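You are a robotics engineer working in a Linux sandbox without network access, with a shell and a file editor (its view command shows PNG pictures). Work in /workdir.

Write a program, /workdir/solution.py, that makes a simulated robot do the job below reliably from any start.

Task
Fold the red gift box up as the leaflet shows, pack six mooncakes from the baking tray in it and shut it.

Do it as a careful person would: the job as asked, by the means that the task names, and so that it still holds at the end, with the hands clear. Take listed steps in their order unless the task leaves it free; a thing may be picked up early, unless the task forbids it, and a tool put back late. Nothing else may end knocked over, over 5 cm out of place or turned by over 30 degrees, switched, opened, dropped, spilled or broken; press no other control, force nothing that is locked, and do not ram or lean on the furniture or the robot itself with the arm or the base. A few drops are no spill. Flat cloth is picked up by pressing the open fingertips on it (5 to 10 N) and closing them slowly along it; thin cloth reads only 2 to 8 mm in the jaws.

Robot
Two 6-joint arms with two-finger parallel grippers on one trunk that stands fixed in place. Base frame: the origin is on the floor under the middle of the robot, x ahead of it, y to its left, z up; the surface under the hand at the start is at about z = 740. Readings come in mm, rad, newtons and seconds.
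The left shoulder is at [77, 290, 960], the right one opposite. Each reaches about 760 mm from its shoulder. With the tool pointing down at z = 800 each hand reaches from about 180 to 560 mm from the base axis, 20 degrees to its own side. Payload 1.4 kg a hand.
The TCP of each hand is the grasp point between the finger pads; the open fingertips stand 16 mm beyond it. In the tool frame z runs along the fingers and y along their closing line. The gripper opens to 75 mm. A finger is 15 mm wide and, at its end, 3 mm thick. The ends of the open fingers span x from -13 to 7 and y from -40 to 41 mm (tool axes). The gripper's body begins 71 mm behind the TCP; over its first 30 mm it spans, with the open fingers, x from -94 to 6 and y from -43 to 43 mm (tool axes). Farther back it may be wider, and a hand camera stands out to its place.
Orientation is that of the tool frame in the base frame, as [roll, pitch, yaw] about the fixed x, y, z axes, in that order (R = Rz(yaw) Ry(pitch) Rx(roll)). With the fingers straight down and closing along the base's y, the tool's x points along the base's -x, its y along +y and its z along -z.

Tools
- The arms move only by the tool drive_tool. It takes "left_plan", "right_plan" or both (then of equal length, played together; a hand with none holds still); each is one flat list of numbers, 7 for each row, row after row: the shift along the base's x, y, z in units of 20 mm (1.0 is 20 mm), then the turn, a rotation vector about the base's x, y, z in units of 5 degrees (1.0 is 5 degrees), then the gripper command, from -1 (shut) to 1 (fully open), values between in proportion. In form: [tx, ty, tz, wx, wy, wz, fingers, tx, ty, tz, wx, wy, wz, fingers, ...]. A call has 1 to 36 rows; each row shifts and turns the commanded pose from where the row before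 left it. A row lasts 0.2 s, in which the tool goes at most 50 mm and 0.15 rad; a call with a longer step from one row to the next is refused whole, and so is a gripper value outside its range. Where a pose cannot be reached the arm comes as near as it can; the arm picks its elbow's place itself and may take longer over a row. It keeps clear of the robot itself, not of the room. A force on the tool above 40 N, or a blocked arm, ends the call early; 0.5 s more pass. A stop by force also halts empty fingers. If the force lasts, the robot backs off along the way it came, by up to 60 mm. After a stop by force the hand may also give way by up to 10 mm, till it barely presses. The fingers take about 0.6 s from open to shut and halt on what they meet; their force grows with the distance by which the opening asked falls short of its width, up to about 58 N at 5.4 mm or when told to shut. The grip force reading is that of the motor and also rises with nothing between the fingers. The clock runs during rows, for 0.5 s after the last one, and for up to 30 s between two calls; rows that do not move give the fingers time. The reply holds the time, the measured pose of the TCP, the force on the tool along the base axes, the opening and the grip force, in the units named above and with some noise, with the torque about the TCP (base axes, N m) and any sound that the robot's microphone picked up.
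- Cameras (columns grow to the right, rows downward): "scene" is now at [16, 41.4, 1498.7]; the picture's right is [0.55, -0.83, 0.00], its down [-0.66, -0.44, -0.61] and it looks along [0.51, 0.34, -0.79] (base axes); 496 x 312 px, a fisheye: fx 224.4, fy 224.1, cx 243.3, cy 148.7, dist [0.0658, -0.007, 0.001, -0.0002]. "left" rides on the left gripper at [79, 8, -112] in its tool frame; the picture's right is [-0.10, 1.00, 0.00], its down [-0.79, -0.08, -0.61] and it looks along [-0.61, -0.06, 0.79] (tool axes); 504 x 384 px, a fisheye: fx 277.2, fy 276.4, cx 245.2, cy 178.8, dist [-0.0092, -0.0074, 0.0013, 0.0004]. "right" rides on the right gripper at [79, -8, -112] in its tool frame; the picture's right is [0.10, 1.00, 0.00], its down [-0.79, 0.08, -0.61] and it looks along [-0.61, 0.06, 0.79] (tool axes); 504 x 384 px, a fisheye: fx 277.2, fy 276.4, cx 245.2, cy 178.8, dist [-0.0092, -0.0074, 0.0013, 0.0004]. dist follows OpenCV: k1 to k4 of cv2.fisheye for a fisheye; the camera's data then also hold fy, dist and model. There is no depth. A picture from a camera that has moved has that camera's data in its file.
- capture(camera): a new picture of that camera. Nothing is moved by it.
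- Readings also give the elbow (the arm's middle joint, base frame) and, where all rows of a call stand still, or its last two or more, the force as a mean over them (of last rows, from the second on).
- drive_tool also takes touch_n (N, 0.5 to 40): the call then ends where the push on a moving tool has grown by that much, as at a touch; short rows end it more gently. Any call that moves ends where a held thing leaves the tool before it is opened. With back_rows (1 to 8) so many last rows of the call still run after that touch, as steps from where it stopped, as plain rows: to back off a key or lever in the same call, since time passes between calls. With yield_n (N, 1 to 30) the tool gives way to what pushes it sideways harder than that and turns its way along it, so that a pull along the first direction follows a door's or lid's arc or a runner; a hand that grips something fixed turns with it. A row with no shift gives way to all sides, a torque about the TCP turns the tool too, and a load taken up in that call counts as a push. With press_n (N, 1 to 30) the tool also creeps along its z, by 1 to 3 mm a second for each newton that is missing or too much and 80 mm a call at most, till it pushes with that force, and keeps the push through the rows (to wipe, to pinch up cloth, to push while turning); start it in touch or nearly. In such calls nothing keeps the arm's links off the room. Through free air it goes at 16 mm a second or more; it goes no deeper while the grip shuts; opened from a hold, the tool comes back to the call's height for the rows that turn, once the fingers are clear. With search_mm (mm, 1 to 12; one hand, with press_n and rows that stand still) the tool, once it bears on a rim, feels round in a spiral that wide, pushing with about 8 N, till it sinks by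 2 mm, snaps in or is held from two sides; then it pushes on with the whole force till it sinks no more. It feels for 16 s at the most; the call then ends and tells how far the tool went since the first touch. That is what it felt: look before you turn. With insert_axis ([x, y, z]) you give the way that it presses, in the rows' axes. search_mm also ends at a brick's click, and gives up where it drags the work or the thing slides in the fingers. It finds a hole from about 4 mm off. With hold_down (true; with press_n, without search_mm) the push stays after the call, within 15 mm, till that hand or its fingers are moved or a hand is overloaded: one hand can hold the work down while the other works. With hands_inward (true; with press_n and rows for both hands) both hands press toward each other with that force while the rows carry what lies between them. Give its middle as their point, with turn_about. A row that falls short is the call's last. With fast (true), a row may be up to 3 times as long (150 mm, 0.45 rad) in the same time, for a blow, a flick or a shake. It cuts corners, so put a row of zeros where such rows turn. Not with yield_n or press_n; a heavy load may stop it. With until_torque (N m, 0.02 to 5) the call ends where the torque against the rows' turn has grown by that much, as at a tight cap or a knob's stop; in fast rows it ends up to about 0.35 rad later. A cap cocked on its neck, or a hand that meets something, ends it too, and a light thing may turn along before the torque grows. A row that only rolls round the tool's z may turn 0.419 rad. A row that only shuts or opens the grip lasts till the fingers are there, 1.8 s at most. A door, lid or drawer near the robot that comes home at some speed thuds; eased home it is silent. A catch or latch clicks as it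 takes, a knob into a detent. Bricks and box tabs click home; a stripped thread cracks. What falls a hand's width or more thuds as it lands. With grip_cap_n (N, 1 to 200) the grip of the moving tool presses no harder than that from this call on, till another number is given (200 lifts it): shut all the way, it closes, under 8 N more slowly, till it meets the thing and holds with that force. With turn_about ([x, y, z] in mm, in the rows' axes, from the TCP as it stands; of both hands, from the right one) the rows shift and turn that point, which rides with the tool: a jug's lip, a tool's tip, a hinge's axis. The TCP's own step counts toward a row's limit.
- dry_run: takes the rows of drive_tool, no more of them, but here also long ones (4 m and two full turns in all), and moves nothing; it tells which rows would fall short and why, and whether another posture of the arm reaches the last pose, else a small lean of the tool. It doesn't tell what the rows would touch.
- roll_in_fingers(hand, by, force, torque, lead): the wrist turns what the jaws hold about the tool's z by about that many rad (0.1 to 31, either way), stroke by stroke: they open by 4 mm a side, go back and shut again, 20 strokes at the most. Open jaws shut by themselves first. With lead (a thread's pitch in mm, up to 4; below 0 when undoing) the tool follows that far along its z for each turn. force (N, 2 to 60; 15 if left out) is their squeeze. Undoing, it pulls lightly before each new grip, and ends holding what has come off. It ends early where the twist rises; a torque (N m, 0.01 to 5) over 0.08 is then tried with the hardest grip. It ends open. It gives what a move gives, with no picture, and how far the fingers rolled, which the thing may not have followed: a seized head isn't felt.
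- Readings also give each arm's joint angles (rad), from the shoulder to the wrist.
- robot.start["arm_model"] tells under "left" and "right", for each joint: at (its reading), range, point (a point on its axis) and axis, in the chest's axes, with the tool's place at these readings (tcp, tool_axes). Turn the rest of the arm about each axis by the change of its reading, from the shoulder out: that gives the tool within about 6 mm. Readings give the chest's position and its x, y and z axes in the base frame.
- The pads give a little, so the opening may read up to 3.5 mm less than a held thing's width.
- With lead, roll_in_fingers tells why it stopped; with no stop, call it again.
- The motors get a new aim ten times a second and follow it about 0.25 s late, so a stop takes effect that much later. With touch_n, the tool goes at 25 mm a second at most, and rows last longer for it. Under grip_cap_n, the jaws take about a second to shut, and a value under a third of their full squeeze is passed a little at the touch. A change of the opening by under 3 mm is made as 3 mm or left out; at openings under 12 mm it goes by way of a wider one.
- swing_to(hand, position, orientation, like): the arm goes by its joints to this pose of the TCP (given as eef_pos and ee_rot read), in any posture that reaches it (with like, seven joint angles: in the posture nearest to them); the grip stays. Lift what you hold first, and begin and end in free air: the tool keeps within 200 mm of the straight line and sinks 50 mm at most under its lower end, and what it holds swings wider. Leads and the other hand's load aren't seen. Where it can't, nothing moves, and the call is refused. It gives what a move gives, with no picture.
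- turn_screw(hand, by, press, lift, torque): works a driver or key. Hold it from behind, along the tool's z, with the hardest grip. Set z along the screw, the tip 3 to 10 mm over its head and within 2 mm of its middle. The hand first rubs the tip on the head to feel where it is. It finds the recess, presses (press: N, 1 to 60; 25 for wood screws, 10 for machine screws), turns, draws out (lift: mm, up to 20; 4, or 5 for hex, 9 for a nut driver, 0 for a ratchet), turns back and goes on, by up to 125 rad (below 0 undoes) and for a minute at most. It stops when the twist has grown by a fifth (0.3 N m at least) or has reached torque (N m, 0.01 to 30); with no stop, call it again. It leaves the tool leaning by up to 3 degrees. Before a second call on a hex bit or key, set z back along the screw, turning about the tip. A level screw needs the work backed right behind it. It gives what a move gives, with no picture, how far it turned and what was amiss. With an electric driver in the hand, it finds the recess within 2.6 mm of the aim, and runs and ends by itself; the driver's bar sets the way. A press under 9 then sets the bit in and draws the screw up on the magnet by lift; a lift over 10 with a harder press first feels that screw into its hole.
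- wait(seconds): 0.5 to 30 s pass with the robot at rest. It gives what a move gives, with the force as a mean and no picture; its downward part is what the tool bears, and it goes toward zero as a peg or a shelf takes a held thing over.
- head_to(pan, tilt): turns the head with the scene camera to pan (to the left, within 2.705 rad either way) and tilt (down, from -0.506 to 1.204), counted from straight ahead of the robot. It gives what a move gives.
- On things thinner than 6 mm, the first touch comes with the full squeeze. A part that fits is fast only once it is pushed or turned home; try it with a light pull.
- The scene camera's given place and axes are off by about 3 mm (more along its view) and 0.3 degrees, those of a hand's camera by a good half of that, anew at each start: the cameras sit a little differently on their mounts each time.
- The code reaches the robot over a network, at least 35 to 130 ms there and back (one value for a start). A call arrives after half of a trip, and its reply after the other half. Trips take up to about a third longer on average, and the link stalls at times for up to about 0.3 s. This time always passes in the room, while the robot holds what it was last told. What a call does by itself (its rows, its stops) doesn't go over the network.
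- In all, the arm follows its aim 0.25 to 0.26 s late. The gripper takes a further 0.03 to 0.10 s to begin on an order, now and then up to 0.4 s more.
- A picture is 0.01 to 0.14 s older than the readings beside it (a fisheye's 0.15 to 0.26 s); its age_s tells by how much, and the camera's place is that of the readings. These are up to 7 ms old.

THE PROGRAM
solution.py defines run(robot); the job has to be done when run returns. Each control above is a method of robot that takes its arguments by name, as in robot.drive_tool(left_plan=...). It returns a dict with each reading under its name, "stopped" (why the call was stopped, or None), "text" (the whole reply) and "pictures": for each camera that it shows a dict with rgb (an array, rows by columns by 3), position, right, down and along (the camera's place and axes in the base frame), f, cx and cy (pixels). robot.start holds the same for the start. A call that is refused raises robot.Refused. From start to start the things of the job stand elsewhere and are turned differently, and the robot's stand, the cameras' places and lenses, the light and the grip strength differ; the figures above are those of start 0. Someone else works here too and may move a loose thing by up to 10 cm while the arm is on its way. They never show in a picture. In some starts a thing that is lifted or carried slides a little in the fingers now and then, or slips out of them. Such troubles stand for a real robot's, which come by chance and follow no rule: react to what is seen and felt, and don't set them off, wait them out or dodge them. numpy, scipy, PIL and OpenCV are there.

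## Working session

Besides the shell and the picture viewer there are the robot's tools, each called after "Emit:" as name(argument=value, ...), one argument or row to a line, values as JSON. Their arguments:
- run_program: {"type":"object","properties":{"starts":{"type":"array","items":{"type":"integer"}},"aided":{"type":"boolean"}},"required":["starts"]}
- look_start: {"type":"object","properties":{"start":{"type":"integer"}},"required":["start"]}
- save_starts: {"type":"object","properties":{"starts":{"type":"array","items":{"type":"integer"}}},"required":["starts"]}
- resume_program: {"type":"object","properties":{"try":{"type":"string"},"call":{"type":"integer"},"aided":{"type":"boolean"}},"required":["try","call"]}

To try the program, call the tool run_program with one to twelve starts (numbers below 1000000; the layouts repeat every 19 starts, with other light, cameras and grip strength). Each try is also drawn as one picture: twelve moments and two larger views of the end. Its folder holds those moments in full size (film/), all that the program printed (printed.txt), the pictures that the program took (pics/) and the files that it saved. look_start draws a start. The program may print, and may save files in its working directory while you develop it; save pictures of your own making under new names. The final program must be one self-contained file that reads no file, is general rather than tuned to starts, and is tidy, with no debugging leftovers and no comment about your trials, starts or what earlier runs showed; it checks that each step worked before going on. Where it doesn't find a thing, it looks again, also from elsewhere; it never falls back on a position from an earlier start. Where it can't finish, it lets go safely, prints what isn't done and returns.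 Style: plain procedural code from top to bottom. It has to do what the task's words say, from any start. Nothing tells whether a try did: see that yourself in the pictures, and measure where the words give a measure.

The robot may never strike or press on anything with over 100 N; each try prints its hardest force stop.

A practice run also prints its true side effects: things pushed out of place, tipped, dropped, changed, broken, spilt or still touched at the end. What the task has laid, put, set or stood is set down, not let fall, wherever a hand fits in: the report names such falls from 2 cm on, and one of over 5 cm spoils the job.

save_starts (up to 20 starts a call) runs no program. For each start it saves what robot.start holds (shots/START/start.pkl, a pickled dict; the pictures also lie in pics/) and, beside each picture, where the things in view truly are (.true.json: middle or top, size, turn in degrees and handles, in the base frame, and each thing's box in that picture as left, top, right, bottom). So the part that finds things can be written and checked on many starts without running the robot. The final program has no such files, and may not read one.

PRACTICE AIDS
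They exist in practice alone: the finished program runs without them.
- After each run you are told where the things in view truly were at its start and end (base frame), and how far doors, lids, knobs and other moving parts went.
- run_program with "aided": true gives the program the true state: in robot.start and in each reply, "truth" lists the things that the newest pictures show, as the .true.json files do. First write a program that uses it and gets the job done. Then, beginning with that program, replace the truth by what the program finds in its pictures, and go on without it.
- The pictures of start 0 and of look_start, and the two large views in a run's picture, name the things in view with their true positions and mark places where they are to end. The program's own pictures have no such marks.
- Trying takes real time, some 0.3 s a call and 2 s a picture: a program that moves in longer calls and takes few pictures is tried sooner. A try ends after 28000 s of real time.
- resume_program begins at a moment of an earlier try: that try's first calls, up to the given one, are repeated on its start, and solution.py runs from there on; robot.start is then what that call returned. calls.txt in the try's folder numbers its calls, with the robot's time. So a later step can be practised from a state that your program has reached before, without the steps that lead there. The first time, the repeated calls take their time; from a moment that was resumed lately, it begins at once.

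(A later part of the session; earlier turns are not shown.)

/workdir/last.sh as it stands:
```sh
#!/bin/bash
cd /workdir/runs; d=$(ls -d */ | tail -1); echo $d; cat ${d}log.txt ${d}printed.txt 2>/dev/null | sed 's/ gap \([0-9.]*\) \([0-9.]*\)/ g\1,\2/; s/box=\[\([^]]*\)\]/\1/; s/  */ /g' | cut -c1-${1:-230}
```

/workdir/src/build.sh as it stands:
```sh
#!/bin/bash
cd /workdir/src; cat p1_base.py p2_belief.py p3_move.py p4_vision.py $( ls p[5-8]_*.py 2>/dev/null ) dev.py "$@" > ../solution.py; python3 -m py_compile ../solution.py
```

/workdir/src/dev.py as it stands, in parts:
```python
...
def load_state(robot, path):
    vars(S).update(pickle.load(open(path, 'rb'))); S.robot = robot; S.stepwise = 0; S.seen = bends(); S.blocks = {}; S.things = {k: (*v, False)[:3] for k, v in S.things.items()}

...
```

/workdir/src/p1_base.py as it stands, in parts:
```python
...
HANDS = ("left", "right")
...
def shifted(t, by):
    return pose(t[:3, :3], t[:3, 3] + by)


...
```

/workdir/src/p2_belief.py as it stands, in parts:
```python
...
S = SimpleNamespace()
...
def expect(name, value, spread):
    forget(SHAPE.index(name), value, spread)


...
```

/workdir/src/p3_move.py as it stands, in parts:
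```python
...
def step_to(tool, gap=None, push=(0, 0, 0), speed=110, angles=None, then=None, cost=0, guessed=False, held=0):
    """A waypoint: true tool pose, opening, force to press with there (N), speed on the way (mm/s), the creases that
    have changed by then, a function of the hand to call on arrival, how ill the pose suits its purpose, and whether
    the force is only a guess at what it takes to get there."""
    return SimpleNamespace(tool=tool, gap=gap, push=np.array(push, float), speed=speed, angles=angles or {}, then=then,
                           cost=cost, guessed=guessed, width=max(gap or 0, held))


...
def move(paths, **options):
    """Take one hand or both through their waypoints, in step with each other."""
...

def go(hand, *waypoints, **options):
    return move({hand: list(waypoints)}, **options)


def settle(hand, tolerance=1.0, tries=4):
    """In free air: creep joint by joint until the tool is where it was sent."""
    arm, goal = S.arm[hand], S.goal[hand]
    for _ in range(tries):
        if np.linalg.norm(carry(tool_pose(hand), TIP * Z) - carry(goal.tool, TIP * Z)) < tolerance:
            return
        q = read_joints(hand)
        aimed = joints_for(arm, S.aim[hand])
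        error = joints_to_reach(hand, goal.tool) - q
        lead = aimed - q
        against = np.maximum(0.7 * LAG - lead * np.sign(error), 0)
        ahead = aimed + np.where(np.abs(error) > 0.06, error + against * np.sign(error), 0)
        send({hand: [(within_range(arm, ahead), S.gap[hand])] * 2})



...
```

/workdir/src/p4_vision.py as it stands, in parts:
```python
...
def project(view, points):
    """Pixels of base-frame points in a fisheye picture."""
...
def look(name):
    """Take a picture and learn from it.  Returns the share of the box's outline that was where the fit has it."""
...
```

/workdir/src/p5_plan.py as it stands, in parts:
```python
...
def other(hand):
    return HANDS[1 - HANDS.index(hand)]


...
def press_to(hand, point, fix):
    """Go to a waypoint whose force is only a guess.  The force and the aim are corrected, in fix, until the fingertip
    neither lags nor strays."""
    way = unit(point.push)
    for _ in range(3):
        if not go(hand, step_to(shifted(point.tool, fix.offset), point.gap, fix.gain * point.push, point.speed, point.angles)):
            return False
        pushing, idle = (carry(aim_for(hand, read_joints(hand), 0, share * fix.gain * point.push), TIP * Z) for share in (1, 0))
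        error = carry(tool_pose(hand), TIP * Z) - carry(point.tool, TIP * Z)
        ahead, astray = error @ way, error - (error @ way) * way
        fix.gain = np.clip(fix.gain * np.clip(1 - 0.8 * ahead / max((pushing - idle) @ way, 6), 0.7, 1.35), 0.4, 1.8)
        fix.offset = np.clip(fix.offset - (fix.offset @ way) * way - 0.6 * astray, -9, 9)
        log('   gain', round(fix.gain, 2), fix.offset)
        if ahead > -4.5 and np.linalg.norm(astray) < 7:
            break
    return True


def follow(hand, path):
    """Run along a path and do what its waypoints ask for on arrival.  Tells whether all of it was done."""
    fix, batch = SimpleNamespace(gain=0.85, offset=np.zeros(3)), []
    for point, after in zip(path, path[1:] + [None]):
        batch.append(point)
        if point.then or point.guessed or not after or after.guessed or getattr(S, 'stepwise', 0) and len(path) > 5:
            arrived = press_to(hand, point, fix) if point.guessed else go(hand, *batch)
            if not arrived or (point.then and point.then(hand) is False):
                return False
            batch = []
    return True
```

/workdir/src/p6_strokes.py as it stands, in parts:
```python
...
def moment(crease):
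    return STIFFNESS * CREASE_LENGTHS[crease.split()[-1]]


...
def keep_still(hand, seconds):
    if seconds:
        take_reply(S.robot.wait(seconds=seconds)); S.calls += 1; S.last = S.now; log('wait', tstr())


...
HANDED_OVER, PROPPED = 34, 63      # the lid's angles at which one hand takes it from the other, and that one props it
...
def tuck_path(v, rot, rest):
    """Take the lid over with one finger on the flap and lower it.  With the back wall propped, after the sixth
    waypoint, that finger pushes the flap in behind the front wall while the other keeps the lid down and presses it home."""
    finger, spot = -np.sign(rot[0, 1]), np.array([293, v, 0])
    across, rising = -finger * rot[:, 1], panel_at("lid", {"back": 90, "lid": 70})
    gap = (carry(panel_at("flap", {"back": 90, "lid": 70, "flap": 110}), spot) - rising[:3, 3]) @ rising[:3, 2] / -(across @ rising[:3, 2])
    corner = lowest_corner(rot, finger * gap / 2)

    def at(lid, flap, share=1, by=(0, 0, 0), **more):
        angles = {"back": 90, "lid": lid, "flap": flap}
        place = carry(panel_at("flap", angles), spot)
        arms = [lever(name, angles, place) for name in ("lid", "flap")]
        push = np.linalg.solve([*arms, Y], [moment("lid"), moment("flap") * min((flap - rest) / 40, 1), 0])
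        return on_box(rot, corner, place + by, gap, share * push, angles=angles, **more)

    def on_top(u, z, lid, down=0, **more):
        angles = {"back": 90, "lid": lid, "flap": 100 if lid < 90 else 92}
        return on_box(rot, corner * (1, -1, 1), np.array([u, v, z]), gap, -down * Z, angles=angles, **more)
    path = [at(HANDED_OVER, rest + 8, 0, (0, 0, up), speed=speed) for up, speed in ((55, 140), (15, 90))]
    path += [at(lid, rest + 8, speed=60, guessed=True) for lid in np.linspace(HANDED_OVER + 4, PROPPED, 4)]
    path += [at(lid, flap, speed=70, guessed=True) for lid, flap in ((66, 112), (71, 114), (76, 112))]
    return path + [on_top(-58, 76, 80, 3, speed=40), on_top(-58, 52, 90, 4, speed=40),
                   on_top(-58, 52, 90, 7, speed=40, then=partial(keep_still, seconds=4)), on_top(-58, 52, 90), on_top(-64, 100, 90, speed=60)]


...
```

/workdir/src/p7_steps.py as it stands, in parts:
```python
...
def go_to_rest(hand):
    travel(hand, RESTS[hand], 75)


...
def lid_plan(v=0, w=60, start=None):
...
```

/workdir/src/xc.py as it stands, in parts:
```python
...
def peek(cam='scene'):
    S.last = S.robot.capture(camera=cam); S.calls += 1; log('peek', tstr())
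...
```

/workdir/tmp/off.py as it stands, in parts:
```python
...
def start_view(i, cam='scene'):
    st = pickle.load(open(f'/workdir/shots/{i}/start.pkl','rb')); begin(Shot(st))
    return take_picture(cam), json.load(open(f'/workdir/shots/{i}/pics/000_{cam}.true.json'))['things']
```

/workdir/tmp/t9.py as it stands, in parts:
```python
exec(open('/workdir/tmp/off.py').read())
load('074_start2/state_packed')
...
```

```bash
cd /workdir/src; cat p4_vision.py
```

```text
# ---------------------------------------------------------------- seeing

def project(view, points):
    """Pixels of base-frame points in a fisheye picture."""
    q = (np.asarray(points, float) - view.pose[:3, 3]) @ view.pose[:3, :3]
    r = np.hypot(q[..., 0], q[..., 1]) + 1e-9
    a = np.arctan2(r, q[..., 2])
    d = a * np.polyval([*view.dist[::-1], 1], np.minimum(a, 1.6) ** 2) / r
    return view.centre + view.focal * q[..., :2] * d[..., None]


def rays(view, pixels):
    p = (np.asarray(pixels, float) - view.centre) / view.focal
    d = np.linalg.norm(p, axis=-1) + 1e-9
    a = d
    for _ in range(8):
        a = d / np.polyval([*view.dist[::-1], 1], a ** 2)
    return np.concatenate([p * (np.sin(a) / d)[..., None], np.cos(a)[..., None]], -1) @ view.pose[:3, :3].T


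def on_level(view, pixels, z):
    r = rays(view, pixels)
    return view.pose[:3, 3] + r * ((z - view.pose[2, 3]) / np.minimum(r[..., 2], -1e-3))[..., None]


def camera_pose(view, mean):
    """Where the camera truly stood, under these values of the belief."""
    if view.name == "scene":
        return view.given @ nudged(np.eye(4), mean[HEAD])
    hidden = mean[ARMS[view.name]]
    tool = true_tool(S.arm[view.name], view.q, view.read, view.sense, hidden)
    return tool @ inverse(view.read) @ view.given @ nudged(np.eye(4), hidden[SEAT])


def fill_hull(mask, view, corners):
    """Mark in a mask what a convex body covers."""
    t = np.linspace(0, 1, 5)[:, None, None, None]
    points = (corners[:, None] * t + corners[None] * (1 - t)).reshape(-1, 3)
    points = points[unit(points - view.pose[:3, 3]) @ view.pose[:3, 2] > 0.1]
    if len(points) > 3:
        cv2.fillConvexPoly(mask, cv2.convexHull(project(view, points).round().astype(np.int32)), 1)


def robot_mask(view):
    """The pixels that the robot itself may cover, and the lens's black corners."""
    mask = np.zeros(view.rgb.shape[:2], np.uint8)
    cube = np.array([(x, y, z) for x in (-1, 1) for y in (-1, 1) for z in (-1, 1)])
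    for hand in HANDS:
        tool, parts = tool_pose(hand), gripper_parts(S.now[hand + "_finger_gap"])
        for part in parts[:-1] if hand == view.name else parts:
            fill_hull(mask, view, carry(tool, part))
        if hand != view.name:
            links = arm_spheres(hand, tool[None], 0)[0, len(HAND_RADII):]
            for a, b in zip(links, links[1:]):
                fill_hull(mask, view, np.vstack([a + 34 * cube, b + 34 * cube]))
    if view.name == "scene":
        for y in range(-350, 400, 100):
            fill_hull(mask, view, cube * (90, 50, 14) + (89, y, 848))
    black = (cv2.blur(view.rgb.max(2), (3, 3)) < 10).astype(np.uint8)
    return cv2.dilate(mask | black, np.ones((5, 5) if view.name == "scene" else (9, 9), np.uint8)) > 0


def take_picture(name):
    """A picture with its camera's pose, a map of how red each pixel is, and the robot's mask."""
    reply = S.robot.capture(camera=name)
    shot = reply["pictures"][name]
    axes = Rotation.from_matrix(np.transpose([shot["right"], shot["down"], shot["along"]])).as_matrix()
    view = SimpleNamespace(name=name, rgb=np.asarray(shot["rgb"]), given=pose(axes, shot["position"]), dist=shot["dist"],
                           focal=np.array([shot["f"], shot["fy"]]), centre=np.array([shot["cx"], shot["cy"]]))
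    if name != "scene":
        view.q, view.read, view.sense = read_joints(name), read_pose(name), S.sense[name].copy()
    view.pose = camera_pose(view, S.mean)
    view.smooth = gaussian_filter(view.rgb.astype(np.float32), (0.6, 0.6, 0))
    view.hidden = robot_mask(view)
    r, g, b = np.moveaxis(view.smooth, 2, 0)
    view.red = (r - g > 0.38 * r) & (r - g > 12) & (g - b < 0.5 * (r - g))
    trace("picture", reply, view)
    return view


def edge_samples():
    """Points along the cut edges of the blank and its slots: panel, place and outward direction."""
    samples = []
    for index, panel in enumerate(PANELS.values()):
        outline = panel.outline
        for a, b in zip(outline, np.roll(outline, -1, 0)):
            length, along = np.linalg.norm(b - a), unit(b - a)
            for s in np.linspace(3, length - 3, int(length / 5)) if length > 8 else ():
                samples.append((index, *(a + s * along), -along[1], along[0]))
    samples = np.array(samples)
    return samples[:, 0].astype(int), samples[:, 1:3], samples[:, 3:5]


EDGE_PANEL, EDGE_PLACE, EDGE_OUT = edge_samples()


def placed_panels(box, angles):
    """The pose of each panel in the base frame, as one array."""
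    return box_pose(box) @ np.array(list(panel_poses(dict(zip(CREASES, angles))).values()))


def box_silhouette(view, panels):
    """The box as it would look: for each pixel (at twice the resolution) whether card covers it."""
    mask = np.zeros(np.multiply(view.rgb.shape[:2], 2), np.uint8)
    t = np.linspace(0, 1, 8, endpoint=False)[None, :, None]
    for place, panel in zip(panels, PANELS.values()):
        rim = (panel.outline[:, None] * (1 - t) + np.roll(panel.outline, -1, 0)[:, None] * t).reshape(-1, 2)
        for z in (0, CARD / 2, CARD):
            pixels = project(view, carry(place, np.c_[rim, np.full(len(rim), z)]))
            cv2.fillPoly(mask, [np.round(32 * pixels + 8).astype(np.int32)], 1, shift=4)
    return mask


def at_pixels(image, pixels, order=0, outside=0):
    return map_coordinates(image, [pixels[..., 1], pixels[..., 0]], order=order, cval=outside)


def outline_points(view, panels):
    """The edge samples that lie on the box's outline in this view: panel, place in it, pixel, outward normal."""
    places = panels[EDGE_PANEL]

    def pixel(flat, z):
        local = np.c_[flat, np.broadcast_to(z, len(flat))]
        return project(view, np.einsum("nij,nj->ni", places[:, :3, :3], local) + places[:, :3, 3])
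    middle = pixel(EDGE_PLACE, CARD / 2)
    along = pixel(EDGE_PLACE + EDGE_OUT[:, ::-1] * (1, -1), CARD / 2) - middle
    normal = unit(along[:, ::-1] * (1, -1))
    normal *= np.sign(((pixel(EDGE_PLACE + EDGE_OUT, CARD / 2) - middle) * normal).sum(1))[:, None]
    z = np.where(((pixel(EDGE_PLACE, CARD) - middle) * normal).sum(1) > 0, CARD, 0)
    pixels = pixel(EDGE_PLACE, z)
    card = box_silhouette(view, panels)
    good = np.linalg.norm(along, axis=1) > 0.08
    for s, covered in ((-1.5, 1), (1.5, 0), (3.5, 0)):
        good &= (at_pixels(card, 2 * (pixels + s * normal) + 0.5, outside=2) == covered)
        good &= at_pixels(view.hidden.view(np.uint8), pixels + s * normal, outside=1) == 0
    return EDGE_PANEL[good], np.c_[EDGE_PLACE, z][good], pixels[good], normal[good]


def find_edges(view, pixels, normals, reach):
    """Along each normal, the nearest place within reach where red card ends: offset, and whether found."""
    s = np.arange(-np.ceil(reach.max()) - 3, np.ceil(reach.max()) + 3.1, 0.5)
    line = pixels[:, None] + s[None, :, None] * normals[:, None]
    r, g, b = (at_pixels(view.smooth[..., i], line, 1, np.nan) for i in range(3))
    red, hidden = r - g, at_pixels(view.hidden.view(np.uint8), line, outside=1) > 0
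    share = red / (r + 8)
    ends = (share[:, :-10] > 0.36) & (g - b < 0.5 * red)[:, :-10] & (red[:, 10:] < 0.45 * red[:, :-10]) & (share[:, 10:] < 0.27)
    ends &= ~hidden[:, 10:] & ~hidden[:, :-10] & (np.abs(s[5:-5]) <= reach[:, None])
    score = np.where(ends, np.nan_to_num(red[:, 4:-6] - red[:, 6:-4]) / (1 + (s[5:-5] / reach[:, None]) ** 2), 0)
    best = score.argmax(1)
    window = red[np.arange(len(best))[:, None], best[:, None] + np.arange(11)]
    inside = (window - window[:, -1:]) / (window[:, :1] - window[:, -1:] + 1e-6)
    offset = s[best] - 0.25 + 0.5 * np.clip(inside, -0.2, 1.2).sum(1)
    return np.nan_to_num(offset), (score.max(1) > 0) & np.isfinite(offset)


def fit_box(view):
    """Fit camera pose, box pose and creases to the box's outline in a picture, starting from the belief."""
    view.pose = start = camera_pose(view, S.mean)
    link = np.zeros((26, 110))
    link[6:, :20] = np.eye(20)
    for i in np.arange(110)[HEAD if view.name == "scene" else ARMS[view.name]]:
        link[:6, i] = difference(camera_pose(view, S.mean + 0.1 * np.eye(110)[i]), start) / 0.1
    prior = link @ S.cov @ link.T + 1e-6 * np.eye(26)
    firm, spread, y = np.linalg.inv(prior), prior, np.zeros(26)

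    def place(y):
        view.pose = nudged(start, y[:6])
        return placed_panels(S.mean[BOX] + y[6:12], S.mean[BENDS] + y[12:])
    for shrink in (1, 0.7, 0.5, 0.35, 0.2, 0.1, 0, 0):
        panel, local, pixels, normals = outline_points(view, place(y))
        if len(panel) < 12:
            view.pose = start
            return None
        jac = np.empty((len(panel), 26))
        for i in range(26):
            places = place(y + 0.05 * np.eye(26)[i])[panel]
            moved = project(view, np.einsum("nij,nj->ni", places[:, :3, :3], local) + places[:, :3, 3])
            jac[:, i] = ((moved - pixels) * normals).sum(1) / 0.05
        doubt = np.sqrt(np.einsum("ni,ij,nj->n", jac, spread + shrink ** 2 * prior, jac))
        reach = np.clip(2.5 * doubt, 2.5, 40)
        offset, found = find_edges(view, pixels, normals, reach)
        step = np.zeros(26)
        for scale in (1, 0.5, 0.25, 0.15):
            weight = found / (1 + ((offset - jac @ step) / np.maximum(scale * reach, 0.5)) ** 2) ** 2
            information = (jac.T * weight) @ jac
            spread = np.linalg.inv(firm + information)
            step = spread @ (jac.T @ (weight * offset) - firm @ y)
        y = y + step
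    place(y)
    agree = found & (np.abs(offset - jac @ step) < 1.2)
    return SimpleNamespace(y=y, gain=S.cov @ link.T @ firm, shrink=prior - spread, agree=agree, panel=panel,
                           pixels=pixels, surprise=y @ firm @ y)


def accept(fit):
    S.mean = S.mean + fit.gain @ fit.y
    S.cov = S.cov - fit.gain @ fit.shrink @ fit.gain.T
    S.cov = (S.cov + S.cov.T) / 2


def finger_rims(gap):
    """Points on the outline of both fingers as their own camera sees it (tool frame), and the way along it."""
    rims = []
    for s in (1, -1):
        corners = np.array([(6, 22, -50), (6, 7, -13), (6, 1.7, TIP), (6, 0, TIP), (-6, 0, TIP), (-28, 0, -13)])
        corners = (corners + (0, gap / 2, 0)) * (1, s, 1)
        for i, count in ((0, 6), (1, 12), (4, 12)):
            a, b = corners[i], corners[i + 1]
            rims += [(a + t * (b - a), s * unit(b - a)) for t in np.linspace(0.15, 0.85, count)]
    return np.array(rims)[:, 0], np.array(rims)[:, 1]


def fit_fingers(view):
    """Learn how the camera sits on its hand from the fingers' outline against the red card."""
    index = np.arange(110)[ARMS[view.name]][SEAT]
    points, along = finger_rims(S.now[view.name + "_finger_gap"])
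    prior, y, mount = S.cov[np.ix_(index, index)], np.zeros(6), inverse(view.read) @ view.given

    def pixels(y, points):
        lens = SimpleNamespace(**{**vars(view), "pose": mount @ nudged(np.eye(4), S.mean[index] + y)})
        return project(lens, points)
    bare = SimpleNamespace(smooth=view.smooth, hidden=np.zeros_like(view.hidden))
    for reach in (9, 5, 2.5):
        here = pixels(y, points)
        inward = unit((pixels(y, points + along) - here)[:, ::-1] * (1, -1))
        offset, found = find_edges(bare, here, inward, np.full(len(here), reach))
        jac = np.transpose([((pixels(y + 0.05 * e, points) - here) * inward).sum(1) / 0.05 for e in np.eye(6)])
        weight = found / (1 + (2 * offset / reach) ** 2) ** 2
        spread = np.linalg.inv(np.linalg.inv(prior) + (jac.T * weight) @ jac)
        y = y + spread @ (jac.T @ (weight * offset) - np.linalg.solve(prior, y))
    trace("fingers", offset, found)
    if found.sum() > 15:
        accept(SimpleNamespace(y=y, gain=S.cov[:, index] @ np.linalg.inv(prior), shrink=prior - spread))


def search_box(view):
    """Find the box anywhere on the table, with its creases as believed, by the red area it covers."""
    small = view.red[::2, ::2].astype(np.float32) - 0.5
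    small[view.hidden[::2, ::2]] = 0
    points = []
    for place, panel in zip(panel_poses(bends()).values(), PANELS.values()):
        low, high = panel.outline.min(0), panel.outline.max(0)
        grid = np.mgrid[low[0] + 4:high[0]:16, low[1] + 4:high[1]:16].reshape(2, -1).T
        grid = grid[[cv2.pointPolygonTest(panel.outline.astype(np.float32), tuple(p), False) > 0 for p in grid]]
        points.append(carry(place, np.c_[grid, np.zeros(len(grid))]))
    points = np.vstack(points)
    best = (-np.inf, None)
    places = np.mgrid[150:640:12, -150:480:12].reshape(2, -1).T
    for yaw in range(-60, 110, 5):
        cloud = points @ turn(Z, yaw).T + TABLE * Z
        score = at_pixels(small, project(view, cloud[None] + np.c_[places, 0 * places[:, 0]][:, None]) / 2).sum(1)
        best = max(best, (score.max(), (*places[score.argmax()], yaw)))
    for index, value, spread in zip((0, 1, 5), best[1], (10, 10, 4)):
        forget(index, value, spread)
    return best[0] / len(points)


def look(name):
    """Take a picture and learn from it.  Returns the share of the box's outline that was where the fit has it."""
    S.view = view = take_picture(name)
    if name != "scene" and S.now[name + "_finger_gap"] > 70:
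        fit_fingers(view)
    fit = fit_box(view)
    trace("fit", fit, view)
    if fit is None:
        return 0.0
    if fit.agree.mean() > 0.5:
        accept(fit)
    view.pose = camera_pose(view, S.mean)
    return fit.agree.mean()


CAKE_WIDTH, CAKE_HEIGHT = 49.0, 25.0
AROUND = np.array([turn(Z, a)[0] for a in range(0, 360, 15)])


def cake_scores(view, orange, feet):
    """How well the orange pixels show the outline of a cake that stands on each of these points."""
    ring = feet[:, None] + 24 * AROUND
    far = ((ring - view.pose[:3, 3]) * AROUND).sum(-1) > 0
    inner, outer, top = (at_pixels(orange, project(view, feet[:, None] + radius * AROUND + height * Z), 1, np.nan)
                         for radius, height in ((19, CAKE_HEIGHT * far[..., None]), (28, CAKE_HEIGHT * far[..., None]), (12, CAKE_HEIGHT)))
    edge = inner * (1 - outer)
    seen = np.isfinite(edge).sum(1)
    return np.where(seen > 14, np.nansum(edge, 1) / (seen + 1) * np.nan_to_num(top, nan=0.8).mean(1) ** 2, 0)


def find_cakes(view):
    """The points on which mooncakes stand."""
    r, g, b = np.moveaxis(view.smooth, 2, 0)
    hue = (g - b) / (r - b + 1e-3)
    warm = (r - b > 0.4 * r + 4) & (hue > 0.24)
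    yellow = cv2.blur((warm & (hue > 0.63)).astype(np.float32), (7, 7)) > 0.5
    orange = np.where(view.hidden, np.nan, warm).astype(np.float32)
    feet = np.mgrid[130:800:5, -450:550:5, TABLE + 3.5:TABLE + 4].reshape(3, -1).T
    feet = feet[at_pixels(orange * ~yellow, project(view, feet + CAKE_HEIGHT * Z)) == 1]
    scores, cakes = cake_scores(view, orange, feet), []
    while len(feet) and scores.max() > 0.4:
        near = feet[scores.argmax()] + np.mgrid[-7:8, -7:8, 0:1].reshape(3, -1).T
        weights = cake_scores(view, orange, near)
        cakes.append(np.average(near, 0, np.maximum(weights - 0.85 * weights.max(), 0)))
        scores[np.linalg.norm(feet - cakes[-1], axis=1) < 42] = 0
    return cakes
```

```bash
cd /workdir; ./last.sh 250 | tail -32; ls runs/077_start2 runs/077_start2/film | head -50
```

```text
#473 t=999 l tip [ 94.9 268.2 239.3] e [ 0.2 -3.2 -4.7] [] F [ 0.8 -0.6 -2. ] g74.5,0.0 | 337 124 741 30 0 flap=56 lid=37 lw=102 top=82 rs=89 ls=91 
#474 t=1000 r tip [-33. 3.6 159.8] e [ 2.3 -1.6 4.3] [90, 46, 58] F [ 4.6 -0.1 -0.2] g35.1,0.0 | 337 124 741 30 0 flap=60 lid=43 top=82 lw=102 rs=89 ls=91 
 gain 1.14 [-1.8 0. -0.1]
#475 t=1001 r tip [-46.1 3.9 139.8] e [ 3.3 -2.3 3.8] [90, 55, 58] F [3.1 1.7 1.4] g35.1,0.0 | 337 124 741 30 0 flap=61 lid=51 top=82 lw=102 rs=89 ls=91 
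 gain 1.43 [-3.4 0.1 -0.6]
#476 t=1002 r tip [-56.4 3.4 119.6] e [ 3.8 -3.5 5.1] [90, 63, 58] F [ 0.1 -0.5 2.9] g35.1,0.0 | 337 124 741 30 0 flap=61 top=82 lid=60 lw=102 rs=89 ls=91 
 gain 1.8 [-5. 0.4 -1.5]
#477 t=1005 l tip [117.9 -4.3 81. ] e [ 1.8 -2.5 -4.5] [] F [ 0.6 -0.4 0.7] g59.4,0.0 | 337 124 741 30 0 flap=61 top=82 lid=60 lw=102 rs=89 ls=91 
#478 look left n=121 ok=0.97 chi=1 box [331. 127.4 30.1] lid=60 flap=58 | 337 124 741 30 0 flap=61 back=90 top=82 lid=60 rw=98 lw=102 rs=89
#479 look scene n=251 ok=0.96 chi=1 box [331.3 127.9 30. ] lid=59 flap=58 | 337 124 741 30 0 flap=61 back=90 top=82 lid=60 rw=98 lw=102 rs=89 ls=91
#480 t=1006 l tip [115.3 -3.3 78.2] e [-0.8 -1.6 -7.3] [90, 63, 58] F [ 4.5 -2.2 -1.9] g59.4,0.1 | 337 124 741 30 0 flap=61 back=90 top=82 lid=60 rw=98 lw=102 rs=89 ls=91 
#481 t=1008 l tip [98.5 -3.7 29.9] e [ 0.4 -1.9 -5.5] [90, 63, 58] F [-1.8 0.5 1.8] g59.4,0.0 | 337 124 741 30 0 flap=60 back=90 top=82 lid=60 rw=98 lw=102 ls=91 rs=89 
#482 t=1009 l tip [91.4 -3.5 14.9] e [ 1.3 -1.7 -5.6] [90, 63, 58] F [ 2.7 -0.6 0.3] g59.4,0.0 | 337 124 741 30 0 back=90 flap=60 top=82 lid=60 rw=98 lw=102 ls=91 rs=89 
#483 t=1010 l tip [88.2 -4.7 12.4] e [ 4.1 -2.9 -2.1] [90, 63, 58] F [ 3.2 -0.3 5.7] g59.4,0.0 | 337 124 741 30 0 back=90 flap=60 top=82 lid=60 rw=98 lw=102 ls=91 rs=89 
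#484 t=1011 l tip [87.8 -4.2 12.1] e [ 3.6 -2.4 1.6] [90, 63, 58] F [-0.8 2.4 6.6] g59.4,0.0 | 337 124 741 30 0 back=90 flap=60 top=82 lid=60 rw=98 lw=102 ls=91 rs=89 
#485 t=1012 l tip [88.6 -4.8 11.4] e [ 4.5 -3. 0.9] [90, 63, 58] F [ 1.2 -0.3 22. ] g58.8,0.0 | 337 124 741 30 0 back=90 flap=60 top=82 lid=60 rw=98 lw=102 ls=91 rs=89 
peek 337 124 741 30 0 back=90 flap=60 top=82 lid=60 rw=98 lw=102 ls=91 rs=89
STATE propped after call 486
#487 t=1013 r tip [-27.5 2.5 105.4] e [14.8 -2.7 9.5] [90, 66, 112] F [-7.1 -0.4 2.5] g35.3,1.3 | 337 124 741 30 0 back=88 flap=123 lid=60 top=82 rw=98 lw=102 ls=91 rs=89 
 gain 0.64 [-4. -0.4 -8.1]
#488 t=1014 r tip [-19.9 2.8 108.9] e [26.1 -4. 21.1] [90, 66, 112] F [-1.5 0.9 2.7] g35.3,2.0 | 337 124 741 30 0 back=88 flap=129 lid=55 top=82 rw=98 lw=102 ls=91 rs=89 
 gain 0.45 [-9. -1.8 -9. ]
#489 t=1015 r tip [-23.7 3.9 106. ] e [27.4 -4.2 19.2] [90, 66, 112] F [-1.4 -1.7 1.8] g35.5,2.8 | 337 124 741 30 0 back=89 flap=128 lid=57 top=82 rw=98 lw=102 ls=91 rs=89 
 gain 0.4 [-9. -1.4 -9. ]
#490 t=1016 r tip [-25.3 4. 101.3] e 0 F [-0.1 0.9 0.8] g35.5,2.5 stopped in row 1 (right hand): the held thing left the tool; the commanded pose is now the measured one | 337 124 741 30 0 back=88 flap=128 lid=61 top=82 rw=98 lw=102 rs=89 ls=91 ['sto
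peek 337 124 741 30 0 back=88 flap=128 lid=61 top=82 rw=98 lw=102 ls=91 rs=89
#492 t=1019 l tip [111.9 3.6 77.8] e [-4.2 5.4 -7.7] [] F [-2. 0.6 -1.9] g59.4,0.1 | 337 124 741 30 0 flap=128 lid=60 top=82 rw=98 lw=102 rs=89 ls=91 
#493 t=1022 r tip [-251.6 -371.5 244.1] e [-0.4 0.6 0.1] [] F [-1.3 1.1 -2.2] g74.5,0.1 | 340 117 741 29 0 lid=41 back=65 lw=101 flap=74 rw=98 ls=91 rs=89 top=82 
#494 t=1025 l tip [ 93.2 277. 237.1] e [-3.5 7. -6.9] [] F [-0.1 -0.8 -2.5] g75.0,0.0 | 340 117 741 29 0 lw=101 flap=74 ls=91 lid=34 back=49 top=82 rw=98 
#495 look scene n=350 ok=0.32 chi=1 box [331.3 127.6 30. ] lid=92 flap=92 | 340 117 741 29 0 lw=101 flap=74 ls=91 lid=34 back=49 top=82
wait 340 117 741 29 0 lw=101 flap=74 ls=91 lid=34 back=49 top=82
peek 340 117 741 29 0 lw=101 flap=74 ls=91 lid=34 back=49 top=82
runs/077_start2:
calls.txt
film
film.png
log.txt
pics
printed.txt
solution.py
state_propped.pkl
v468_right.jpg
v478_left.jpg
v479_scene.jpg
v495_scene.jpg

runs/077_start2/film:
00_986s.png
01_1005s.png
02_1005s.png
03_1012s.png
04_1012s.png
05_1017s.png
06_1017s.png
07_1025s.png
08_1025s.png
09_1036s.png
10_1036s.png
11_1036s.png
```

```bash
cd /workdir/src; python3 - <<'E'
import re
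s=open('p6_strokes.py').read()
s=s.replace('''[moment("lid"), moment("flap") * min((flap - rest) / 40, 1), 0])''','''[moment("lid") * (1.3 if lid <= PROPPED else 2.0), moment("flap") * min((flap - rest) / 80, 0.55), 0])''')
s=s.replace("((66, 112), (71, 114), (76, 112))","((64, 108), (68, 118), (73, 118), (78, 116))")
open('p6_strokes.py','w').write(s)
s=open('p3_move.py').read()
old=s[s.index("def go(hand"):s.index("def settle")]
new='''def go(hand, *waypoints, **options):
    return move({hand: list(waypoints)}, **options)


def push_on(hand, point):
    """Go to a waypoint with nothing in the fingers.  Card that slips off them ends a call; then both hands take up
    their push again."""
    goals = {each: [S.goal[each]] for each in HANDS if S.goal[each]}
    arrived = go(hand, point)
    for _ in range(3):
        if not arrived and "left the tool" in (S.now["stopped"] or ""):
            arrived = move({**goals, hand: [point]})
    return arrived


'''
s=s.replace(old,new)
open('p3_move.py','w').write(s)
s=open('p5_plan.py').read()
s=s.replace("if not go(hand, step_to(shifted(point.tool, fix.offset)","if not push_on(hand, step_to(shifted(point.tool, fix.offset)")
s=s.replace("else go(hand, *batch)","else push_on(hand, point) if len(batch) == 1 else go(hand, *batch)")
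open('p5_plan.py','w').write(s)
E
cat > x13.py <<'E'
def assume(point, spread=5):
    for name, value in point.angles.items(): expect(name, value, spread)
@guarded
def run(robot):
    load_state(robot, '/workdir/runs/075_start2/state_swung.pkl')
    cost, hand, swing, tuck, prop = lid_plan(start=[32, 0, 50])
    load_state(robot, '/workdir/runs/077_start2/state_propped.pkl'); S.stepwise = 1
    helper = other(hand)
    follow(hand, tuck()[6:]); assume(tuck()[-1]); peek()
    go(helper, *[step_to(p.tool, p.gap, speed=80) for p in prop()[-2::-1]])
    for h in (hand, helper): go_to_rest(h)
    look('scene'); keep_still(hand, 10); peek()
E
./build.sh xc.py x13.py
```

```text
(no output)
```

Emit:
resume_program(
  try="077_start2",
  call=486,
  aided=true,
)

```text
start 2: the program ran to its end; ended at 1054 s after 21 calls; force stops 0; side effects: none; picture: runs/078_start2/film.png
truly, at the start (base frame, mm): red gift box middle [438.0, 181.0, 741.0], turned -72.0 degrees; mooncake middle [402.0, -154.0, 756.0], turned 135.0 degrees; red gift box inside top [439.0, 182.0, 743.0], turned -72.0 degrees; mooncake middle [322.0, -145.0, 756.0], turned 101.0 degrees; mooncake middle [410.0, -74.0, 756.0], turned 118.0 degrees; mooncake middle [330.0, -66.0, 756.0], turned 84.0 degrees; mooncake middle [489.0, -82.0, 756.0], turned 152.0 degrees; mooncake middle [481.0, -162.0, 756.0], turned 169.0 degrees; baking tray middle [406.0, -114.0, 746.0], turned -96.0 degrees; red gift box inner wall middle [289.0, 133.0, 741.0], turned to -0.0 degrees (shut 90.0, open 0.0); red gift box wall top middle [315.0, 142.0, 741.0], turned to -0.0 degrees (shut 90.0, open 0.0); red gift box front wall middle [341.0, 150.0, 741.0], turned to -0.0 degrees (shut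 90.0, open 0.0); red gift box right front ear middle [379.0, 30.0, 741.0], turned to -0.0 degrees (shut 90.0, open 0.0); red gift box left front ear middle [302.0, 270.0, 741.0], turned to -0.0 degrees (shut 90.0, open 0.0); red gift box right side middle [476.0, 61.0, 741.0], turned to 0.0 degrees (shut 90.0, open 0.0); yellow t-shirt middle [616.0, -312.0, 752.0], its own corners (two of the hem, then the upper outer ends) [[491.0, -241.0, 742.0], [504.0, -238.0, 752.0], [592.0, -322.0, 756.0], [597.0, -338.0, 745.0]], the middle of its top edge [518.0, -383.0, 749.0], 25% lying open
truly, at the end (base frame, mm): red gift box middle [336.0, 123.0, 741.0], turned -60.0 degrees; mooncake middle [277.0, 160.0, 755.0], turned 42.0 degrees; red gift box inside top [338.0, 124.0, 743.0], turned -60.0 degrees; mooncake middle [307.0, 105.0, 755.0], turned 48.0 degrees; mooncake middle [337.0, 57.0, 755.0], turned -167.0 degrees; mooncake middle [330.0, 185.0, 755.0], turned -64.0 degrees; mooncake middle [406.0, -153.0, 756.0], turned 137.0 degrees; red gift box left side middle [286.0, 211.0, 766.0], turned to 91.0 degrees (shut 90.0, open 0.0); red gift box left lid wing middle [294.0, 206.0, 769.0], turned to 101.2 degrees (shut 90.0, open 0.0); red gift box left back ear middle [364.0, 223.0, 765.0], turned to 89.5 degrees (shut 90.0, open 0.0); red gift box lid middle [342.0, 126.0, 787.0], turned to 95.0 degrees (shut 90.0, open 0.0); red gift box back wall middle [404.0, 161.0, 766.0], turned to 87.6 degrees (shut 90.0, open 0.0); baking tray middle [406.0, -114.0, 746.0], turned -96.0 degrees; red gift box wall top middle [272.0, 87.0, 791.0], turned to 81.8 degrees (shut 90.0, open 0.0); red gift box inner wall middle [276.0, 88.0, 767.0], turned to 97.3 degrees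 (shut 90.0, open 0.0); red gift box lid flap middle [280.0, 91.0, 764.0], turned to 84.7 degrees (shut 90.0, open 0.0)
truly, parts that move: red gift box inner wall turns from 90 (shut) to 0 (open) degrees: -0 at the start, -0 to 97.3 on the way, 97.3 at the end; red gift box wall top turns from 90 (shut) to 0 (open) degrees: -0 at the start, -0 to 81.8 on the way, 81.8 at the end; red gift box front wall turns from 90 (shut) to 0 (open) degrees: -0 at the start, -0 to 89.5 on the way, 89.5 at the end; red gift box right front ear turns from 90 (shut) to 0 (open) degrees: -0 at the start, -0 to -0 on the way, -0 at the end; red gift box left front ear turns from 90 (shut) to 0 (open) degrees: -0 at the start, -0 to -0 on the way, -0 at the end; red gift box right side turns from 90 (shut) to 0 (open) degrees: 0 at the start, 0 to 89.7 on the way, 89.7 at the end; red gift box lid flap turns from 90 (shut) to 0 (open) degrees: 57 at the start, 55.5 to 100 on the way, 84.7 at the end; red gift box left lid wing turns from 90 (shut) to 0 (open) degrees: 101.5 at the start, 101.2 to 101.5 on the way, 101.2 at the end
```

```bash
cd /workdir; ./last.sh 200 | sed 's/top=[0-9]* //; s/[lr]s=[0-9]* *//g' | tail -42
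```

```text
078_start2/
#487 t=1016 r tip [-46.4 2.5 95.1] e [-3.8 -2.7 -5.7] [90, 64, 108] F [-7.1 -0.2 1.8] g35.3,1.5 | 337 124 741 30 0 flap=87 lid=70 lw=102 
 gain 0.78 [1.7 2.9 2.7]
#488 t=1017 r tip [-47.2 2.1 95.7] e [-7.5 -4.8 -7.7] [90, 64, 108] F [-6.5 0.5 2.2] g35.3,1.6 | 337 124 741 30 0 flap=84 lid=70 lw=102 
 gain 0.75 [3.4 6. 5.4]
#489 t=1018 r tip [-45.5 2.3 98.7] e [-8.8 -6.4 -7.6] [90, 64, 108] F [-5.7 -1. 1.9] g35.3,2.2 | 337 124 741 30 0 flap=87 lid=68 lw=102 
 gain 0.76 [3.9 8.3 6.9]
#490 t=1019 r tip [-45.6 1.9 91. ] e [-12. -8.5 -7. ] [90, 68, 118] F [-4.4 -0.4 4. ] g35.5,3.2 | 337 124 741 30 0 flap=91 lid=71 lw=102 
 gain 0.89 [3.2 9. 9. ]
#491 t=1020 r tip [-46.2 2.2 83.9] e [-10.1 -9.2 -4.5] [90, 73, 118] F [-8.8 -2.6 4.9] g35.5,2.9 | 337 124 741 30 0 flap=94 lid=74 lw=102 
 gain 1.06 [1.3 9. 8.4]
#492 t=1021 r tip [-46.5 1.5 81.6] e [ -8.8 -10.8 -6.2] [90, 73, 118] F [-7.2 -2.3 4.5] g35.5,3.0 | 337 124 741 30 0 flap=94 lid=75 lw=102 
 gain 1.19 [0.5 9. 8.2]
#493 t=1022 r tip [-45.5 2.5 80.2] e [ -5.1 -10.3 4.6] [90, 78, 116] F [-6.3 -2.1 4.6] g35.7,4.1 | 337 124 741 30 0 flap=99 lid=75 lw=102 
 gain 1.42 [-3.2 8.8 2.6]
#494 t=1022 r tip [-46.1 1.8 63.9] e [ -2.5 -12.5 -6.2] [90, 78, 116] F [-4.8 -1.9 3.4] g35.7,2.6 | 337 124 741 30 0 flap=100 lid=83 lw=102 
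 gain 1.38 [-3.3 9. 4.4]
#495 t=1024 r tip [-75. -1.3 69.2] e [ 0.5 -6.5 -2.9] [90, 80, 100] F [4.1 0.1 1.5] g35.1,0.5 | 336 123 741 30 0 flap=92 lid=86 lw=102 
#496 t=1026 r tip [-76.8 -2.4 47. ] e [-1.3 -7.6 -1.2] [90, 90, 92] F [-0.3 -0.1 3.3] g35.1,0.3 | 336 123 741 30 0 flap=86 lid=94 lw=101 
#497 t=1026 r tip [-78.1 -3.1 45. ] e [-2.6 -8.3 -3.2] [90, 90, 92] F [-0.3 1.2 5.2] g35.3,0.9 | 336 123 741 30 0 flap=85 lid=95 lw=101 
wait 336 123 741 30 0 flap=85 lid=95 lw=101 
#499 t=1032 r tip [-76.7 2.7 50.1] e [-1.2 -2.4 2. ] [90, 90, 92] F [-0.1 -0.6 -1.1] g35.1,0.1 | 336 123 741 30 0 flap=85 lid=95 lw=101 
#500 t=1034 r tip [-75.7 5.5 104.5] e [5.7 0.3 8.4] [90, 90, 92] F [ 2. -0.2 -3.2] g35.1,0.0 | 336 123 741 30 0 lid=95 flap=85 lw=101 
peek 336 123 741 30 0 lid=95 flap=85 lw=101 
#502 t=1037 l tip [113.9 -5.3 77.7] e [-2.2 -3.6 -7.8] [] F [ 0.2 -0.3 -2.1] g59.4,0.0 | 336 123 741 30 0 flap=85 lid=95 lw=101 
#503 t=1041 r tip [-245.7 -369.4 254.1] e [ 5.4 2.7 10.1] [] F [ 1. 0.5 -1.6] g75.0,0.0 | 336 123 741 30 0 lid=95 lw=101 flap=85 
#504 t=1043 l tip [ 98. 266. 238.4] e [ 1.3 -4. -5.6] [] F [ 2.5 -1.7 -0.9] g75.0,0.0 | 336 123 741 30 0 lw=101 lid=95 flap=85 
#505 look scene n=387 ok=0.97 chi=1 box [331. 127.6 30. ] lid=90 flap=92 | 336 123 741 30 0 lw=101 lid=95 flap=85
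wait 336 123 741 30 0 lw=101 lid=95 flap=85
peek 336 123 741 30 0 lw=101 lid=95 flap=85
```

View /workdir/runs/078_start2/film.png

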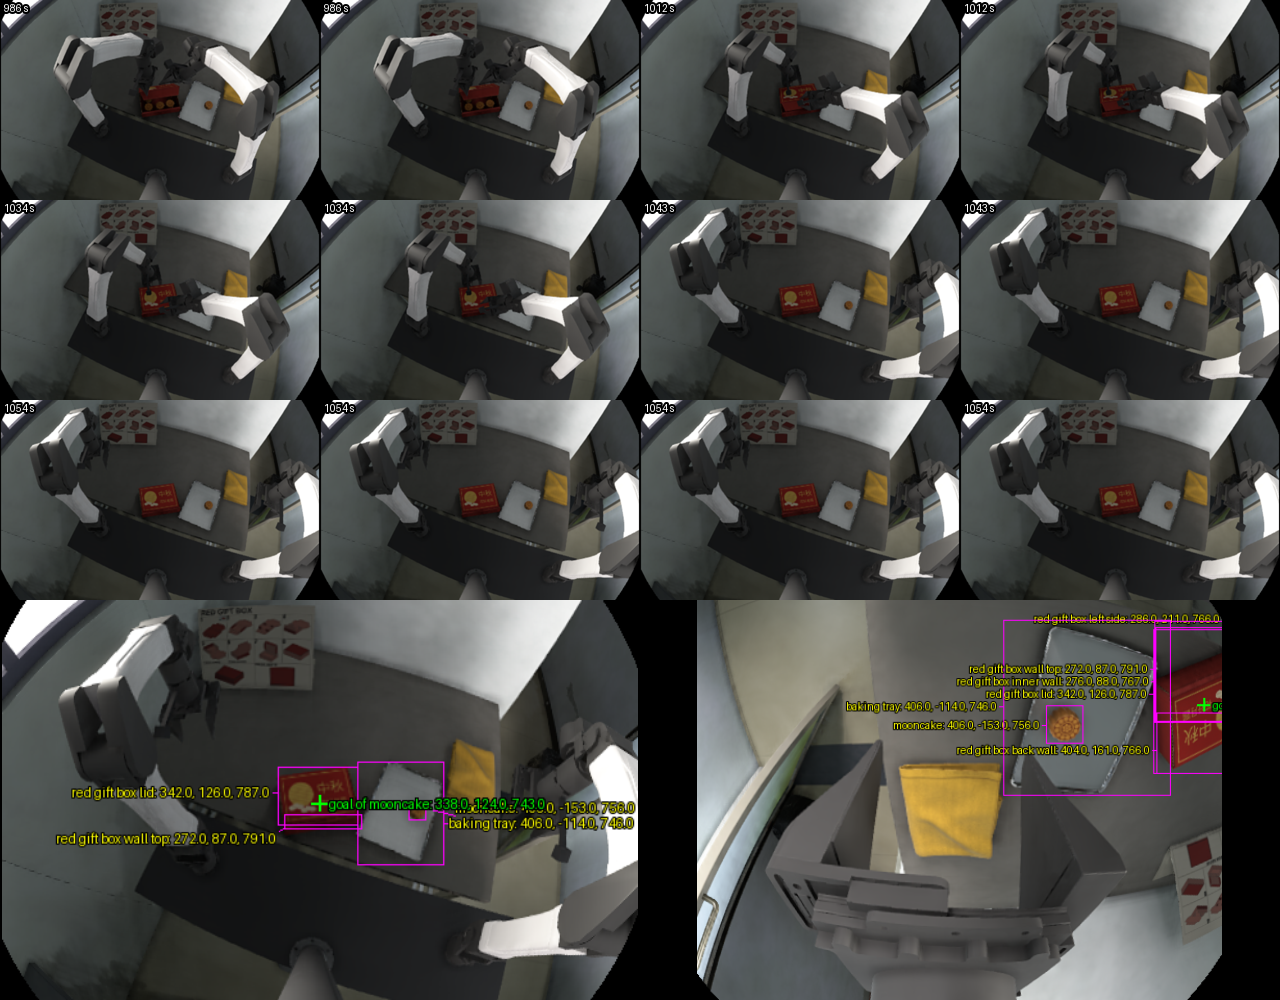

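```bash
cd /workdir/src; sed -i 's/(1.3 if lid <= PROPPED else 2.0), moment("flap") \* min((flap - rest) \/ 80, 0.55)/(1.3 if lid <= PROPPED else 1.6), moment("flap") * min((flap - rest) \/ 65, 0.8)/' p6_strokes.py; ./build.sh xc.py x13.py; cd ../tmp; cat > o1.py <<'E'
exec(open('/workdir/tmp/off.py').read())
tiles=[]
for i in range(19):
    v,tr=start_view(i)
    gx,gy=np.mgrid[950:0:-3.5,750:-550:-3.5]
    p=project(v,np.stack([gx,gy,0*gx+740],-1)).astype(np.float32)
    im=cv2.remap(v.rgb[:,:,::-1],p[...,0],p[...,1],cv2.INTER_LINEAR)
    im=np.clip(im*(110/np.percentile(im,70)),0,255).astype(np.uint8)
    for x in range(200,900,200): cv2.line(im,(0,int((950-x)/3.5)),(6,int((950-x)/3.5)),(0,255,255))
    for y in range(-400,700,200): cv2.line(im,(int((750-y)/3.5),265),(int((750-y)/3.5),272),(0,255,255))
    cv2.putText(im,str(i),(4,20),0,.7,(0,255,0),2); tiles.append(im)
tiles.append(0*im)
cv2.imwrite('ortho.jpg',np.vstack([np.hstack(tiles[k:k+4]) for k in range(0,20,4)]))
E
python3 o1.py
```

```text
(no output)
```

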